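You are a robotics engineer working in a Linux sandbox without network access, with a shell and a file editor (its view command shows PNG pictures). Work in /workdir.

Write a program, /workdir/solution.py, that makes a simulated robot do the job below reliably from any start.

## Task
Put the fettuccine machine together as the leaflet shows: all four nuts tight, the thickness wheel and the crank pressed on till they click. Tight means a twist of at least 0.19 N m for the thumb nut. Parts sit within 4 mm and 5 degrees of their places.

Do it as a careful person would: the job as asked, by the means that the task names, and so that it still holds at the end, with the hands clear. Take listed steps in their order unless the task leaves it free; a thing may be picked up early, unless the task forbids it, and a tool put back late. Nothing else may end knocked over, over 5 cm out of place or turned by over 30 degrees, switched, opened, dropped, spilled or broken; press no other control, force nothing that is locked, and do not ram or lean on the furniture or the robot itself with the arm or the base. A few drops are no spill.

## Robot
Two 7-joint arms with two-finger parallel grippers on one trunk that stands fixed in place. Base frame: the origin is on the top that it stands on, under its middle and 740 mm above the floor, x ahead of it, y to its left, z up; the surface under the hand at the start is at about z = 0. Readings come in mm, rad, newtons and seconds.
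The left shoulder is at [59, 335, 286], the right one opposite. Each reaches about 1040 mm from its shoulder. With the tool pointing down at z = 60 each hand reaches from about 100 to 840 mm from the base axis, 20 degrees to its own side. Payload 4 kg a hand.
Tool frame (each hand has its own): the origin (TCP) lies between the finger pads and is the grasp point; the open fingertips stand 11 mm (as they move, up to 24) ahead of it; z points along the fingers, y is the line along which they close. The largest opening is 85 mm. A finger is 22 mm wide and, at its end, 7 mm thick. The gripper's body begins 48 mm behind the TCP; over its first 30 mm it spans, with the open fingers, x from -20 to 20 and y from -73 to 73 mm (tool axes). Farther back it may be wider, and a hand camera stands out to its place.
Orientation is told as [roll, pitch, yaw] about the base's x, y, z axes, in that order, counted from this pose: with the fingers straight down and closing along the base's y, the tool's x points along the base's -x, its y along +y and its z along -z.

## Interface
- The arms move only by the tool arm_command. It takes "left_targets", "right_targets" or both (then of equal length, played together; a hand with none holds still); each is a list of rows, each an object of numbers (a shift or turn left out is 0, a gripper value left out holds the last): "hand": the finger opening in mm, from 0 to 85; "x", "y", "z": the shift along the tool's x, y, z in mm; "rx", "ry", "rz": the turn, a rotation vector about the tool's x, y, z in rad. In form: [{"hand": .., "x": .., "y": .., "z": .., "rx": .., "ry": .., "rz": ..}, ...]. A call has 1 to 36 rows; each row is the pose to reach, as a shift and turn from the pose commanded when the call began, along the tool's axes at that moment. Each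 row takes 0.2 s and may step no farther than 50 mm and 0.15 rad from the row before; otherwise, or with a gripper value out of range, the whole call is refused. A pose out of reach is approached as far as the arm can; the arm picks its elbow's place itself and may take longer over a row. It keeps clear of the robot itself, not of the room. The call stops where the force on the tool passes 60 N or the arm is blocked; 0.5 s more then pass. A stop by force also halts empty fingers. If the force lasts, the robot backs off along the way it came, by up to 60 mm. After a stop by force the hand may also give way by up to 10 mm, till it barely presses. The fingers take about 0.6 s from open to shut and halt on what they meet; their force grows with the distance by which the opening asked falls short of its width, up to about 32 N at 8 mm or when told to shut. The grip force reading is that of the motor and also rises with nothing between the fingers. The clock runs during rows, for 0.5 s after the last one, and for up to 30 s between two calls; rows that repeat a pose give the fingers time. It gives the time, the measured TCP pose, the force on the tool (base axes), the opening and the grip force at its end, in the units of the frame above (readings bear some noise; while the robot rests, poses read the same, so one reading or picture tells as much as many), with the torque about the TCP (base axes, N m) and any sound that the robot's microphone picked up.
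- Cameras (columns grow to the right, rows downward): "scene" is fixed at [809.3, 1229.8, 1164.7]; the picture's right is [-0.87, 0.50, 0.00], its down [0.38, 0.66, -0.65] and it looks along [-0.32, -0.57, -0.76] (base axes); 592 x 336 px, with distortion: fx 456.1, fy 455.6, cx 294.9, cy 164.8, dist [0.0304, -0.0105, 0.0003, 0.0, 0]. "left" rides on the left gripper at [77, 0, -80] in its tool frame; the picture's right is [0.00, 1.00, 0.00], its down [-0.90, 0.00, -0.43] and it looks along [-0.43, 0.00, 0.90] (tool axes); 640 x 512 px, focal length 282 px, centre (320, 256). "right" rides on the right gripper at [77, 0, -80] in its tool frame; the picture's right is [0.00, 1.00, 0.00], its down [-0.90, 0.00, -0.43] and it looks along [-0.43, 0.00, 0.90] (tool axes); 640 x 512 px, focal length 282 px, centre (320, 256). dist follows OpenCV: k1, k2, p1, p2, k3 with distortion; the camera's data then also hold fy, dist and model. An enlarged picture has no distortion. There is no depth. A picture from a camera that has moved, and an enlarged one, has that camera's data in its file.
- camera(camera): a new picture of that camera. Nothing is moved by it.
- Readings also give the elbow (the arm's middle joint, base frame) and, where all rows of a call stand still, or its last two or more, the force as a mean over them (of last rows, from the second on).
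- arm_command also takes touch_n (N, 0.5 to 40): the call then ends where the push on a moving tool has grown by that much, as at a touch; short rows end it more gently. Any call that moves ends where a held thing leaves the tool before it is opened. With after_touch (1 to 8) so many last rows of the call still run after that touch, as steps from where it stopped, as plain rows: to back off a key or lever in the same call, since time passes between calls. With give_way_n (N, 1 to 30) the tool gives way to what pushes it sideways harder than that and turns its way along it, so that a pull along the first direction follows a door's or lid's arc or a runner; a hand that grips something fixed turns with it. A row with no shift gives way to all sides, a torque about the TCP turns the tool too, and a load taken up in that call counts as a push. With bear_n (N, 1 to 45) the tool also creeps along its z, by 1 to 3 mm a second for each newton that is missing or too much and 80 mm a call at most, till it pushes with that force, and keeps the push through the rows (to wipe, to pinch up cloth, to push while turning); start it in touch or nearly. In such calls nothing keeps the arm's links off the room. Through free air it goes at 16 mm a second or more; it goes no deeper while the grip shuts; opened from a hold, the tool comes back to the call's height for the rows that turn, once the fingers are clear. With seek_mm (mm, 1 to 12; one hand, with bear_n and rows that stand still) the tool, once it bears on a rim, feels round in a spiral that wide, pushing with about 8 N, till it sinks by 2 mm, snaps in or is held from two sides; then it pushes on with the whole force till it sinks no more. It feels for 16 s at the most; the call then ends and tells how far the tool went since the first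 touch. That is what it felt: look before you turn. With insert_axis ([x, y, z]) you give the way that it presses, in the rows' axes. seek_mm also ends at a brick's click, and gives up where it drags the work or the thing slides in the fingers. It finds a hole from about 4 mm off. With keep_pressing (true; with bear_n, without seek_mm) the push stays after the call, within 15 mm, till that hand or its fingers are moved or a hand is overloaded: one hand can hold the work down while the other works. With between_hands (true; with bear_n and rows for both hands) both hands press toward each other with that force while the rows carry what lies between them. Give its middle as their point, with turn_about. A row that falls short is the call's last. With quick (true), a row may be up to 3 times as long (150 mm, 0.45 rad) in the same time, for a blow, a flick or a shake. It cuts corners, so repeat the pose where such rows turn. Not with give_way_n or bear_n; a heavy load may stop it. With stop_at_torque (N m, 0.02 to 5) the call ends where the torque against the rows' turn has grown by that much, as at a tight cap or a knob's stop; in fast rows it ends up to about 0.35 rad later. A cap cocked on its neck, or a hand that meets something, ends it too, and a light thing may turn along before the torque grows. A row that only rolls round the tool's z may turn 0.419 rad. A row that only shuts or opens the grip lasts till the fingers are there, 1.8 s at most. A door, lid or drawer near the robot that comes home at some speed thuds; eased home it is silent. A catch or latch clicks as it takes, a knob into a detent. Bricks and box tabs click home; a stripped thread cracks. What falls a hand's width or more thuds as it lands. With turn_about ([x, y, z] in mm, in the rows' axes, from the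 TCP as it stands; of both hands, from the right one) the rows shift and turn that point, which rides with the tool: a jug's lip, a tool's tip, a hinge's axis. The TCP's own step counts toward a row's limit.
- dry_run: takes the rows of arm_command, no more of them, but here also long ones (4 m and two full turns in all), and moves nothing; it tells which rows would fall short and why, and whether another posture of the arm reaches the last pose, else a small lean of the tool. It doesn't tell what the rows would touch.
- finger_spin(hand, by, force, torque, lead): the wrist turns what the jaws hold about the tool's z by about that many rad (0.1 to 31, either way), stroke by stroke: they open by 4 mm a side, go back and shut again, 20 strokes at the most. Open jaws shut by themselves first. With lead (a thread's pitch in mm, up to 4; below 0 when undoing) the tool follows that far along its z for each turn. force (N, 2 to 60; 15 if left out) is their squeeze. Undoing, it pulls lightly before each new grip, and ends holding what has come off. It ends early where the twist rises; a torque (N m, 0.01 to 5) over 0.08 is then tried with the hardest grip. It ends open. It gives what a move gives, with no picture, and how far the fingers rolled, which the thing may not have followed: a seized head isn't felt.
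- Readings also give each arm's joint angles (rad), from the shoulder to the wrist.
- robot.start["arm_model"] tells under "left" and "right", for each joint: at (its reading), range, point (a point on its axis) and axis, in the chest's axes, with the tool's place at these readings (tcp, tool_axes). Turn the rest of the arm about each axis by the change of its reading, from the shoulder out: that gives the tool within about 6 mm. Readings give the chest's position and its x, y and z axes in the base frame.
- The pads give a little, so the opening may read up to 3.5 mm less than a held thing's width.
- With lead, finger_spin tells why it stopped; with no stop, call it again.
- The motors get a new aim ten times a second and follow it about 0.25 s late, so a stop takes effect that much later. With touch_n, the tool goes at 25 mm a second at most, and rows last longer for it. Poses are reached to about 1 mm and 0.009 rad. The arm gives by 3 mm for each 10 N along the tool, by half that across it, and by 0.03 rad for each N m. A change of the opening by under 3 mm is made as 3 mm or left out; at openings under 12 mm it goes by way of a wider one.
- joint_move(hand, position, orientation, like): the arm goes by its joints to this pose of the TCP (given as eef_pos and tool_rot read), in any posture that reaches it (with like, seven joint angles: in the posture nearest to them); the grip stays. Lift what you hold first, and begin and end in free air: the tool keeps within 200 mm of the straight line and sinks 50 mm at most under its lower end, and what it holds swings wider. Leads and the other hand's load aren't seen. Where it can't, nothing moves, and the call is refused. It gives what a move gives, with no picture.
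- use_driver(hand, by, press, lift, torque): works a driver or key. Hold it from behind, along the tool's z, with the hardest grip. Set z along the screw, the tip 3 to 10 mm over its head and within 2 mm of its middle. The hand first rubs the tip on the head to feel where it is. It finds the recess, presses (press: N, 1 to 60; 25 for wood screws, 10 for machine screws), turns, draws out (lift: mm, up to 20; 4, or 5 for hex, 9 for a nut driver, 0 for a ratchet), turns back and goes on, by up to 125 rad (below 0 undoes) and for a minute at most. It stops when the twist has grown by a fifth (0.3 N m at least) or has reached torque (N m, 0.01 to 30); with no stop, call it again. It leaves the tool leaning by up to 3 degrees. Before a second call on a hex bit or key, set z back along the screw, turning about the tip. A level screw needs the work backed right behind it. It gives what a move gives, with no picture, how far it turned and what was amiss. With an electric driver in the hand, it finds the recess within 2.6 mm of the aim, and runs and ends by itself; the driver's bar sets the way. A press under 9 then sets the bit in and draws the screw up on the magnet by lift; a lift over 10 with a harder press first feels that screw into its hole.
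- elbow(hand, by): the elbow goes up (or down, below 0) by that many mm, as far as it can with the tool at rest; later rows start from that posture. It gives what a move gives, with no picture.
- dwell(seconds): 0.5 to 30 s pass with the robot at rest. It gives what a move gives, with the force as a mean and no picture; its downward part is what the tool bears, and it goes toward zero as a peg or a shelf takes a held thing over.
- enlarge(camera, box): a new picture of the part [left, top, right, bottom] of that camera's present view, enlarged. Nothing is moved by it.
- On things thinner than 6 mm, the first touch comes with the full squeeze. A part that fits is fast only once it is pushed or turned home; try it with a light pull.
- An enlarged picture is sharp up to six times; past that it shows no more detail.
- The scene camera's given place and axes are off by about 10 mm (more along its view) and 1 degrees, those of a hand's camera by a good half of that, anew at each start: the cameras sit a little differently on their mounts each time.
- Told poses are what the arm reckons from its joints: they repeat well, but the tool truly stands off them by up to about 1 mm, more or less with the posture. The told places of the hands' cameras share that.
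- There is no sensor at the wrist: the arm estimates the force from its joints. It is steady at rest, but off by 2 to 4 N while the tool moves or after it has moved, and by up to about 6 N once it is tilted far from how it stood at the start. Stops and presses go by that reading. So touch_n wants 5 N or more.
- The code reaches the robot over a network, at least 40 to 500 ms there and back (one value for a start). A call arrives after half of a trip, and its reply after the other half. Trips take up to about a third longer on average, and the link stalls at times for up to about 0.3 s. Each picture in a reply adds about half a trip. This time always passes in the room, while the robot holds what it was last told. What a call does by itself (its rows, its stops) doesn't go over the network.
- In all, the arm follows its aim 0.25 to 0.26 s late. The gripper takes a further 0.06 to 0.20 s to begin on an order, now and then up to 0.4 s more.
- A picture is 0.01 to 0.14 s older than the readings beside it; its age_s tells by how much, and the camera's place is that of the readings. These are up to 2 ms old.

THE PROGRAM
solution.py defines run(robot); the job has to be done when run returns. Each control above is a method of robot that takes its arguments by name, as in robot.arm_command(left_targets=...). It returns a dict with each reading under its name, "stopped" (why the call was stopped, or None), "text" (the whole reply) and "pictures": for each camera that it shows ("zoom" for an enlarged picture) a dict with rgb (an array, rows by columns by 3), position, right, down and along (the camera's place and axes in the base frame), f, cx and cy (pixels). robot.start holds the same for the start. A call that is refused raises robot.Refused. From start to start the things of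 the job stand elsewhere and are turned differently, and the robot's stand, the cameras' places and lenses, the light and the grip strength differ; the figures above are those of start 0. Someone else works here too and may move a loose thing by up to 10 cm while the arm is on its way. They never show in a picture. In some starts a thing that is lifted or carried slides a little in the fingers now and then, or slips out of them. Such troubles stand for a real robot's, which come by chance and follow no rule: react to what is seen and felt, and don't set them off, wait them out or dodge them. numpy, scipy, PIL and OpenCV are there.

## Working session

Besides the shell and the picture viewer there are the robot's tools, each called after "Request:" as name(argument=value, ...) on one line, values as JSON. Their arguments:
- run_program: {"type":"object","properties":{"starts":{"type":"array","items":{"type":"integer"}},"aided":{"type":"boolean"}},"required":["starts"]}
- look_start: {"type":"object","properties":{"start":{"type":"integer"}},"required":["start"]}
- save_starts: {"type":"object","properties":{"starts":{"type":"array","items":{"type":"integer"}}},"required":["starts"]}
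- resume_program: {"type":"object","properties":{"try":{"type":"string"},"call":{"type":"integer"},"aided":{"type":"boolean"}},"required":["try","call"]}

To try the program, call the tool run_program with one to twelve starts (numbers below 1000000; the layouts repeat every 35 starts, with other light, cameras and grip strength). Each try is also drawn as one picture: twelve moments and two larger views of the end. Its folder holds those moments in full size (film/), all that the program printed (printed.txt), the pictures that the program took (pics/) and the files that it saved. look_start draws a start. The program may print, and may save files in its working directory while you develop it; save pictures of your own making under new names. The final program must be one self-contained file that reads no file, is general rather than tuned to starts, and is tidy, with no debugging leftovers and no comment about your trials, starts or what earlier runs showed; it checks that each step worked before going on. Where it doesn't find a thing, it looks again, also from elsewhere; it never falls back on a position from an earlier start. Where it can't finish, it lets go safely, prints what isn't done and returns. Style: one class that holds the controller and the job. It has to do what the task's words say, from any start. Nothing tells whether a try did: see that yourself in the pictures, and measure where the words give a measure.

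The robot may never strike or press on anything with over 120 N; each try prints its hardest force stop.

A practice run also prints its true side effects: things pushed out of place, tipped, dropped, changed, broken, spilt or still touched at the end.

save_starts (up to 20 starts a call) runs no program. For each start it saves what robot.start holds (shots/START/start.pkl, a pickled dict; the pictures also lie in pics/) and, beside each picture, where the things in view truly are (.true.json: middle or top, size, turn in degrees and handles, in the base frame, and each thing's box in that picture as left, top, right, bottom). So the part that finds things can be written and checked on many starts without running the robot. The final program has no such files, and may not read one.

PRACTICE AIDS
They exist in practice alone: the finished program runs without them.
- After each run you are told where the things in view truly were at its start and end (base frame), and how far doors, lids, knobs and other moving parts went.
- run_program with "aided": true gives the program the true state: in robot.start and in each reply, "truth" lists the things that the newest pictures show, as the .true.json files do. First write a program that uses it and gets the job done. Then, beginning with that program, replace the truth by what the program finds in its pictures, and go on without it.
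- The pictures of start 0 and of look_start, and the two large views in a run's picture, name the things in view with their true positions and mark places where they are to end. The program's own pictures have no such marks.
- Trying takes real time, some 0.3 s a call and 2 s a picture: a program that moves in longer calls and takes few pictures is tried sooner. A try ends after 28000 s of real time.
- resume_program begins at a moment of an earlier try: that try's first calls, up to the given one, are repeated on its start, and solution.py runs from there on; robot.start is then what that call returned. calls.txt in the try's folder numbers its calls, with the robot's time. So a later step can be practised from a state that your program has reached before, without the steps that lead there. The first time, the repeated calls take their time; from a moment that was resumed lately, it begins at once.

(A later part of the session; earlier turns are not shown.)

```bash
cd /workdir && wc -l src/* && ls tools tmp | head -100
```

```text
   79 src/a_head.py
  120 src/b_solids.py
   59 src/b_z_arm.py
  136 src/c_models.py
  170 src/d_vision.py
   83 src/d_z_search.py
  147 src/g_control.py
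  480 src/h_job.py
 1274 total
tmp:
b.py
bh_1_0.5.pkl
body.py
frame.pkl
full.py
g_control_v1.py
h_job_v1.py
m.png
m0.npy
m1.png
m2.png
m3.png
quick.py
src_v2
src_v3
src_v4
stat.py
t.py
t1.py
t2.py
t3.py
t4.py

tools:
ba.py
bench_eval.py
bench_hand.py
build.sh
devlib.py
devtail.py
dv.py
ed.py
fit_frame.py
fit_parts.py
last.sh
log.sh
montage.py
off.py
slides.py
t1.py
t_focal.py
t_parts.py
t_search.py
```

```bash
cd /workdir && cat src/h_job.py
```

```text
    def machine(self, but=None):
        """The shape of the frame with the parts in it."""
        return join(NOTHING, *(moved(part.shape, self.frame @ pose) for part, pose in [(FRAME, np.eye(4))] + self.built
                               if part is not but))

    def near_machine(self, point):
        return np.linalg.norm((point - self.frame[:3, 3])[:2]) < 190

    def spot(self, view, part, middle):
        """The likeliest pose of a loose part near a point on the table or on the machine, after its likeness."""
        machine, found = self.machine(), [(0, shift(*middle))]
        heights = (90, 115, 135) if middle[2] > 60 else (0, 11) if self.near_machine(middle) else (0,)

        def rated(pose):
            body = moved(part.shape, pose)
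            borne = body.points[:, 2].min() < 30 or clash(moved(body, shift(z=-9)), machine, 0)
            doubted = sum(np.linalg.norm(pose[:3, 3] - place) < 15 for place in self.doubts) > 1
            if not borne or doubted or clash(body, machine, 3):
                return 0, pose
            return recognition(view, part, pose, machine.solids), pose

        for rest in (shift(z=height) @ rest for height in heights for rest in part.rests):
            for _, pose in search(view, part, rest, middle, 130, 4):
                pose = align([view], part, settle(view, part, pose, 3, others=machine.solids), machine.solids)
                found += map(rated, slipped(part, pose))
            if max(found, key=first)[0] > 1.4 * part.sure:
                break
        return max(found, key=first)

    def survey(self):
        """Note about where the parts lie, to either side of the frame."""
        for middle, parts in (((310, 0, 20), (SMOOTH, CHUTE)), ((330, 670, 20), (DISH, BAR, NUT, WHEEL, CRANK))):
            view = self.look(middle, 420, 1.3)
            for part in parts:
                self.places[part.name] = search(view, part, part.rests[0], middle, 230, 1)[0][1][:3, 3]
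        self.places[SHORT.name] = self.places[LONG.name] = self.places[SMOOTH.name]
        self.places[COMB.name] = self.places[CHUTE.name] + [30, 0, 0]

    def find(self, part):
        """A picture that shows the part, and its pose. The search begins where it was lost or last seen."""
        spots = [self.places[part.name]]
        on_machine = carry(self.frame, (-10, 0, 120))
        if self.lost is not None:
            spots = [on_machine] * int(self.near_machine(self.lost)) + [self.lost * [1, 1, 0]] + spots
        table = [np.array([x, y, 0]) for x in (220, 420) for y in range(-100, 901, 200)]
        spots += sorted(table + [on_machine], key=lambda spot: np.linalg.norm(spot - spots[0]))
        self.grip(max(self.opening(), 60))
        for heading, enough in ((180, part.sure), (250, 0.85 * part.sure)):
            for middle in spots:
                for _ in range(2):
                    view = self.look(middle + [0, 0, 15], 300, 1.5, heading * DEG, (25 if part is COMB else 10) * DEG)
                    score, pose = self.spot(view, part, middle)
                    if score > enough and np.linalg.norm((pose[:3, 3] - middle)[:2]) < 100:
                        return view, pose
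                    if score < 0.8 * enough:
                        break
                    middle = np.r_[pose[:2, 3], middle[2]]
        raise RuntimeError("it is not to be seen")

    # ------------------------------------------------------------ the frame

    def find_frame(self):
        middle = (330, 310, 100) if self.frame is None else carry(self.frame, (-20, 0, 100))
        whole = FRAME._replace(shape=join(FRAME.shape, *(moved(part.shape, pose) for part, pose in self.built)))
        for heading, distance in ((180, 380), (240, 400), (120, 440)):
            view = self.look(middle, distance, 1.3, heading * DEG)
            fits = [settle(view, whole, pose, 5, 14) for _, pose in search(view, whole, np.eye(4), middle, 170, 3)]
            score, pose = max(((edge_score(view, whole.shape, pose)[0], pose) for pose in fits), key=first)
            if score > 0.4:
                self.frame = flat(*pose[:2, 3], 0, yaw_of(pose))
                return view
        raise RuntimeError("the frame is not to be seen")

    def calibrate(self):
        """Learn from several views of the frame how the camera sits on the hand."""
        def place(p, k):
            return views[k].camera @ nudge(p[4:]), shift(*p[:3]) @ self.frame @ turn(Z, p[3])

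        def tried(offset):
            start = np.r_[offset, 0, views[0].camera[:3, :3].T @ offset, 0, 0, 0]
            p = start + fit(views, FRAME.shape, lambda p, k: place(start + p, k),
                            [8, 8, 0.3, 0.05, 6, 6, 8, 0.012, 0.012, 0.012], (14, 10, 7, 5, 3, 2, 1.5, 1.2))
            return min(edge_score(view._replace(camera=place(p, k)[0]), FRAME.shape, place(p, k)[1])[0]
                       for k, view in enumerate(views)), p

        for _ in range(3):
            views = [self.find_frame()]
            for distance, zoom, heading, slant in ((300, 1.4, 80, 12), (230, 1.1, 180, -8), (300, 1.4, 280, 12)):
                views.append(self.look(carry(self.frame, (-20, 0, 100)), distance, zoom, heading * DEG, slant * DEG))
            score, p = max(map(tried, product((0, -7, 7), (0, -7, 7), (0,))), key=first)
            if score > 0.4:
                self.frame, self.mount = place(p * [1, 1, 0, 1, 1, 1, 1, 1, 1, 1], 0)[1], nudge(p[4:])
                return
        raise RuntimeError("the views of the frame do not agree")

    def face_frame(self):
        """Slide the frame to the middle between the trays and turn its crank side to the left, a little at a time."""
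        goal = np.array([340, (self.places[BAR.name][1] + self.places[CHUTE.name][1]) / 2 + 35, 0])
        for _ in range(16):
            middle = carry(self.frame, (-20, 0, 0))
            slide, spin = goal - middle, wrap(90 * DEG - yaw_of(self.frame))
            if np.linalg.norm(slide) < 20 and abs(spin) < 8 * DEG:
                return
            try:
                self.drag_frame(middle, slide, np.clip(spin, -0.9, 0.9) if np.linalg.norm(slide) < 45 else 0.0)
            except RuntimeError as mishap:
                print(f"frame: {mishap}")
            self.grip(85)
            self.rise()
            self.find_frame()
        raise RuntimeError("the frame does not follow the hand")

    def drag_frame(self, middle, slide, spin):
        """Hold the frame by its gearbox, slide it, then turn it about its middle."""
        lag = np.sign(spin) * min(6 * DEG, abs(spin))       # the fingers give by so much before the frame turns
        slides = [shift(*slide * t) for t in np.linspace(0, 1, int(np.linalg.norm(slide) / 6) + 2)]
        turns = [shift(*middle + slide) @ turn(Z, spin * t) @ shift(*-middle)
                 for t in np.linspace(0, 1, int(abs(spin) / 0.06) + 2)]
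        gearbox, plans = self.frame @ shift(-121, 0, CHEEK_TOP - 12), []
        for lean in (0, 12, 24, 34):
            for flip in (0, np.pi):
                grasp = turn(Y, lean * DEG) @ turn(Z, flip) @ DOWN @ shift(z=-5)
                path = [m @ gearbox @ grasp for m in slides]
                path += [m @ gearbox @ turn(Z, lag * min(k / 3, 1)) @ grasp for k, m in enumerate(turns)]
                plans.append((min(self.ease(*path[::6], path[-1]), 0.2) - lean / 1000, path))
        path = max(plans, key=first)[1]
        self.grip(82)
        self.travel(shift(z=60) @ path[0])
        if self.feel(path[0], touch=8) > 4 or abs(self.grip(0) - 59) > 5:
            raise RuntimeError("the fingers do not get at the gearbox")
        self.play(path)

    def follow_frame(self, view):
        """Refresh the frame's pose from a close picture; gives whether it is still about where it was."""
        others = self.machine(but=FRAME).solids
        if self.part:
            others = np.concatenate([others, moved(self.part.shape, view.tool @ self.held).solids])
        fits = [settle(view, FRAME, self.frame, 0.7, reach, others, reach / 4) for reach in (6, 20)]
        (score, count), pose = max(((edge_score(view, FRAME.shape, pose, others), pose) for pose in fits), key=first)
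        if score > 0.35 and count > 150:
            self.frame = pose
        return score > 0.3 or count <= 150

    # ------------------------------------------------------------ handling a part

    def fits(self, tool, opening):
        """Whether the hand gets to this pose from above without meeting the table or the machine."""
        hand, machine = join(finger_shape(opening), WRIST), self.machine()
        return (tool[2, 2] < -0.5 and carry(tool, hand.points)[:, 2].min() > 0
                and not any(clash(moved(hand, tool @ shift(z=-z)), machine) for z in (0, 20, 40, 60)))

    def holds(self, part, pose, seat):
        """The ways to take the part, as (turn that leaves it looking the same, grasp), best first."""
        twins = [turn(Z, a) for a in np.linspace(0, 2 * np.pi, min(part.symmetry[1], 8), endpoint=False)]
        ways = []
        for leans in ((0,), (-12, 12), (-24, 24)):
            for (k, upright), lean in product(enumerate(part.grasps), leans):
                grasp = leaning(upright, lean * DEG, part.width)
                goal = self.frame @ self.entry(part, seat, grasp) @ grasp
                if lean and not self.fits(shift(z=20) @ goal, part.width):
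                    continue
                there = min(self.ease(goal), 0.3)
                for twin in twins:
                    ease = min(self.ease(pose @ twin @ grasp), there)
                    if ease > 0.02 and self.fits(pose @ twin @ grasp, max(part.width + 8, 14)):
                        ways.append((ease - 0.03 * (k // 2) - abs(lean) / 400, twin, grasp))
            if any(way[0] > 0.08 for way in ways):
                break
        return [way[1:] for way in sorted(ways, key=first, reverse=True)]

    def entry(self, part, seat, grasp):
        """The pose in which a part goes into its seat: the crank's arm stands so that the hand has room."""
        turns = [seat @ turn(X, a * DEG) for a in (90, -90, 120, -120) if part is CRANK]
        return next((pose for pose in turns if self.fits(self.frame @ pose @ grasp, 4)), seat)

    def pick(self, part, seat):
        view, pose = self.find(part)
        others = self.machine().solids
        for twin, grasp in self.holds(part, pose, seat)[:4]:
            self.grip(max(part.width + 8, 14))
            self.travel(pose @ twin @ grasp @ shift(z=-60))
            close = self.snap(pose[:3, 3], 1.25)
            pose = align([view, close], part, pose, others, 7)
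            if likeness(close, part, pose, others) < LIKELY:
                self.doubts.append(pose[:3, 3])
                raise RuntimeError("it is no longer where it was")
            self.move(pose @ twin @ grasp @ shift(z=-50))
            if self.feel(pose @ twin @ grasp) < 3:
                break
            self.move(self.tool() @ shift(z=-40))
        else:
            self.doubts.append(pose[:3, 3])
            raise RuntimeError("the fingers do not get at it")
        if abs(self.grip(0) - part.width) > min(2.0, 0.4 * part.width) or not self.grips_true(part, inverse(grasp)):
            self.grip(max(part.width, self.opening()) + 10)
            raise RuntimeError("the fingers did not close on it as meant")
        self.part, self.taken, self.held, self.origin = part, inverse(grasp), inverse(grasp), pose @ twin
        if not self.near_machine(pose[:3, 3]):
            self.places[part.name] = pose[:3, 3] * [1, 1, 0]
        self.lift(40, stride=12)

    def grips_true(self, part, taken):
        """Whether a long part lies in the shut fingers as planned: it may have been moved along them meanwhile."""
        if part.symmetry[1] == ROUND:
            return True
        view = self.snap((self.tool() @ taken)[:3, 3], 1.1)
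        count = edge_score(view, part.shape, view.tool @ taken)[1]

        def tried(x):
            def place(p, _=0):
                return view.camera, view.tool @ shift(x) @ nudge(p) @ taken
            p = fit([view], part.shape, place, [2.5, 0.5, 1, 0.01, 0.015, 0.01], (4, 2.5, 1.5))
            return likeness(view, part, place(p)[1], expected=count) - 0.06 * (abs(x + p[0]) > 6), x + p[0]

        return abs(max(map(tried, range(-66, 67, 6)), key=first)[1]) <= 6

    def put_down(self):
        """Set the part in hand back where it lay. The chute would not stand there, so it is laid where the dish was."""
        poses = [self.origin]
        if self.part is CHUTE:
            poses = [flat(*self.places[DISH.name], k * 90 * DEG) @ shift(y=-50) @ CHUTE.rests[1] for k in range(4)]
        pose = max(poses, key=lambda pose: self.ease(pose @ inverse(self.held)))
        self.travel(shift(z=45) @ pose @ inverse(self.held))
        self.feel(pose @ inverse(self.held))
        self.places[self.part.name], self.lost = pose[:3, 3] * [1, 1, 0], None
        self.let_go()
        self.move(self.tool() @ shift(z=-50))

    def follow_part(self, view):
        """Refresh the pose of the part in the fingers: it may have slid down, swung about the pads, or sagged."""
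        part, down = self.part, -view.tool[2, :3]
        swings, sags, slack = np.arange(-3, 4) * 0.08, (0,), [0.5, 0.5, 1.5, 0.02, 0.025, 0.01]
        if part is DISH or part.symmetry[1] == ROUND:
            swings, slack[4] = (0,), 1e-4
        if part is CHUTE:
            swings, sags, slack[0] = (-0.06, -0.03, 0, 0.03, 0.06), np.sign(self.taken[1, 3]) * np.arange(5) * 0.03, 2.0
        count = edge_score(view, part.shape, view.tool @ self.taken)[1]

        def slid(p):
            return shift(*p[2] * down + [p[0], p[1], 18]) @ turn(p[3:]) @ shift(z=-18) @ self.taken

        def tried(drop, sag, swing):
            start = np.array([0, 0, drop, sag, swing, 0])
            p = start + fit([view], part.shape, lambda p, _: (view.camera, view.tool @ slid(p + start)), slack, (4, 2.5, 1.5, 1.2))
            return likeness(view, part, view.tool @ slid(p), expected=count) - 0.004 * np.hypot(p[2], p[4] / DEG), p

        score, p = max((tried(*start) for start in product((0, 3, 6, 9, 12), sags, swings)), key=first)
        self.held = slid(p)
        return score

    def hand_for(self, pose):
        """Where the tool is when the part in hand has this pose in the frame's axes."""
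        return self.frame @ pose @ inverse(self.held)

    def aim(self, pose):
        """Bring the part in hand to a pose in the frame's axes, corrected by pictures of both."""
        self.go_above(self.hand_for(pose))
        for _ in range(2):
            view = self.snap((self.tool() @ self.held)[:3, 3], 1.1)
            self.follow_part(view)
            if not self.follow_frame(view):
                raise RuntimeError("the frame has moved")
            if self.feel(self.hand_for(pose)) > 3:
                raise RuntimeError("something is in its way")

    def lower(self, seat, hover, stop=0.0, within=3.0):
        """Lower the part in hand from `hover` to `stop` above its seat."""
        self.aim(shift(z=hover) @ seat)
        if self.feel(self.hand_for(shift(z=stop) @ seat)) > within:
            raise RuntimeError("it does not go in")
        self.let_go()
        self.move(self.tool() @ shift(z=-65))

    def let_go(self, by=3.5):
        self.part = None
        self.grip(max(self.opening() + 2 * by, 13))

    def inspect(self, part, seat):
        """How a part sits in the machine: its likeness and its step from the seat."""
        self.grip(max(self.opening(), 60))
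        middle = carry(self.frame @ seat, part.shape.points.mean(0))
        heading, slant = (270, 35) if part is CRANK else (180, 22)
        view = self.look(middle, 260, 1.5, heading * DEG, slant * DEG)
        self.built.append((part, seat))
        self.follow_frame(view)
        self.built.pop()
        others = self.machine().solids

        def tried(start):
            p = fit([view], part.shape, lambda p, _: (view.camera, self.frame @ seat @ start @ nudge(p)),
                    [1.5, 1.5, 0.5 if part is DISH else 2, 0.03, 0.03, 0.02], (5, 3, 2, 1.5), others)
            return likeness(view, part, self.frame @ seat @ start @ nudge(p), others), step_of(start @ nudge(p))

        starts = [shift(z=z) for z in (0, 3, 6, 10)]
        if part is DISH:
            starts = [shift(x, y) for x in (0, -3, 3) for y in (0, -3, 3)]
        if part is CRANK:
            starts = [turn(X, a * DEG) for a in range(-124, 125, 4)]
        return max(map(tried, starts), key=lambda c: c[0] - 0.015 * np.linalg.norm(c[1][:3]))

    def press(self, direction):
        """Push on in small steps till the part clicks."""
        for _ in range(24):
            if self.clicked or -direction @ self.now["left_ft_force"] > 42:
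                break
            self.move(shift(*1.5 * direction) @ self.tool())

    # ------------------------------------------------------------ setting the parts in

    def set_dish(self, seat):
        """Down in front of the chute's guides, then back over the rim."""
        self.aim(shift(0, -25, 150) @ seat)
        for pose in (shift(0, -25, 30), shift(0, 0, 22)):
            if self.feel(self.hand_for(pose @ seat)) > 3:
                raise RuntimeError("something is in its way")
        if self.feel(self.hand_for(shift(z=-1) @ seat)) > 14:
            raise RuntimeError("it does not go in")
        self.let_go()
        self.lift(140)

    def set_roller(self, seat):
        """The fingers do not fit beside a neighbour, so such a roller is let go in the mouth of its slots."""
        self.lower(seat, 42, 19 if seat[1, 3] < max(ROLLER_Y) else 2)

    def set_comb(self, seat):
        self.lower(seat, 37, 4)

    def set_bar(self, seat):
        self.lower(seat, 33)

    def set_nut(self, seat):
        self.lower(seat, 18, 5.5)

    def set_wheel(self, seat):
        self.lower(seat, 17, 1, 4)

    def set_chute(self, seat):
        self.lower(seat, 52, 1, 4)

    def set_crank(self, seat):
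        """Push the socket home over the axle, while the right hand stands against the gearbox."""
        entry, out = self.entry(CRANK, seat, inverse(self.taken)), self.frame[:3, 0]
        self.aim(shift(x=24) @ entry)
        if self.feel(self.hand_for(shift(x=4) @ entry), touch=8) < 6:
            backing = self.frame @ shift(-138, -15, 100) @ turn(Y, -20 * DEG) @ turn(Z, np.pi) @ DOWN @ shift(-11, 0, -24)
            self.grip(0, "right")
            self.travel(shift(*-12 * out) @ backing, "right")
            self.feel(shift(*3 * out) @ backing, "right")
            self.press(-out)
            if self.clicked:
                self.let_go()
            else:
                self.move(shift(*10 * out) @ self.tool())
            self.move(shift(*-20 * out) @ self.tool("right"), "right")
            self.park_right()
        if not self.clicked:
            self.move(shift(*25 * out) @ self.tool())
            raise RuntimeError("it does not go on")
        self.move(self.tool() @ shift(z=-60))

    # ------------------------------------------------------------ making them fast

    def tighten_nut(self, seat, step):
        """Run the nut down its stud. Once it is seen to be down, turn it as hard as the fingers can."""
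        down = step[2] < 0.8
        grasp = max((self.frame @ shift(z=step[2]) @ seat @ grasp for grasp in NUT.grasps), key=self.ease)
        self.grip(NUT.width + 10)
        self.travel(shift(z=20) @ grasp)
        if self.feel(grasp) > 3:
            raise RuntimeError("the fingers do not get at it")
        if down:
            self.call("finger_spin", hand="left", by=6.3, force=60, torque=0.8)
        for _ in range(0 if down else 4):
            if self.call("finger_spin", hand="left", by=15, force=15, torque=0.3, lead=1.0):
                break
        self.lift(60)
        return down

    def press_wheel(self, seat, step):
        top = self.frame @ seat @ shift(z=20 + step[2])
        top = max((top @ turn(Z, a) @ DOWN @ shift(z=-tip_depth(0)) for a in (0, np.pi)), key=self.ease)
        self.grip(0)
        self.travel(shift(z=10) @ top)
        self.feel(top)
        self.press(-Z)
        self.lift(60)
        return self.clicked

    def hang_crank(self, seat, step):
        """Lead the handle round till the arm hangs straight down."""
        if abs(step[3]) < 2.5 * DEG:
            return True
        grasp = turn(Y, 20 * DEG) @ turn(Z, np.pi) @ DOWN @ shift(z=-16)
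        path = [self.frame @ shift(*carry(seat @ turn(X, angle), (58, 0, -70))) @ grasp
                for angle in np.linspace(step[3], 0, int(abs(step[3]) / 0.08) + 2)]
        self.grip(45)
        self.travel(shift(z=40) @ path[0])
        if self.feel(path[0]) < 3:
            self.grip(18)
            self.play(path)
        self.grip(45)
        self.rise()
        return False

    # ------------------------------------------------------------ the job

    def recover(self, part, mishap):
        """Get the hands clear after a mishap; a part that met the machine may have pushed it."""
        print(f"{part.name}: {mishap}")
        self.lost = self.tool()[:3, 3]
        with suppress(RuntimeError):
            self.rise()
            self.park_right()
            if self.near_machine(self.lost):
                self.find_frame()

    def install(self, part, seat, set_in, fasten=None):
        """Fetch a part, set it in and make it fast, going back as far as needed after a mishap."""
        placed, failures, self.clicked, self.lost, self.doubts = False, 0, False, None, []
        for _ in range(12):
            try:
                if self.part and failures >= 3:
                    self.put_down()
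                if not placed:
                    if not self.part:
                        failures = 0
                        self.pick(part, seat)
                    set_in(seat)
                score, step = self.inspect(part, seat)
                placed = self.clicked or score > LIKELY and abs(step[2]) < (8 if part is NUT else 3)
                if not placed:
                    self.lost = carry(self.frame, seat[:3, 3])
                    print(f"{part.name}: it does not sit in its place")
                elif not fasten or fasten(seat, step):
                    self.built.append((part, seat @ nudge(step * [1, 1, 0, 0, 0, 1])))
                    return
            except RuntimeError as mishap:
                failures += 1
                self.recover(part, mishap)
        raise RuntimeError(f"the {part.name} could not be fitted")

    def clear_rack(self):
        """A chute that neither stands nor lies flat leans over the comb and is laid aside first."""
        self.lost, self.doubts = None, []
        for _ in range(5):
            try:
                if not self.part:
                    if not 10 * DEG < np.arccos(self.find(CHUTE)[1][2, 2]) < 48 * DEG:
                        return
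                    self.pick(CHUTE, CHUTE_SEAT)
                return self.put_down()
            except RuntimeError as mishap:
                self.recover(CHUTE, mishap)
        raise RuntimeError("the feed chute could not be taken off the comb")

    def steps(self):
        """The leaflet: each part, its seat in the frame's axes, and how it is set in and made fast."""
        yield DISH, shift(z=PLATE_TOP), self.set_dish
        for part, y in zip((SMOOTH, SMOOTH, SHORT, LONG), ROLLER_Y):
            yield part, shift(0, y, AXLE_Z), self.set_roller
        yield COMB, shift(0, COMB_Y, SLOT_FLOOR), self.set_comb
        for x in (-CHEEK_X, CHEEK_X):
            yield BAR, shift(x, 0, CHEEK_TOP), self.set_bar
        for x, y in ((-1, -1), (1, 1), (-1, 1), (1, -1)):
            yield NUT, shift(x * CHEEK_X, y * STUD_Y, BAR_TOP), self.set_nut, self.tighten_nut
        yield WHEEL, shift(PIN_X, 0, CHEEK_TOP + 1), self.set_wheel, self.press_wheel
        yield CHUTE, CHUTE_SEAT, self.set_chute
        yield CRANK, shift(AXLE_END - 16, ROLLER_Y[-1], AXLE_Z), self.set_crank, self.hang_crank

    def assemble(self):
        self.park_right()
        self.calibrate()
        self.survey()
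        self.face_frame()
        for step in self.steps():
            self.install(*step)
            if step[0] is DISH:
                self.clear_rack()
        self.rise()
```

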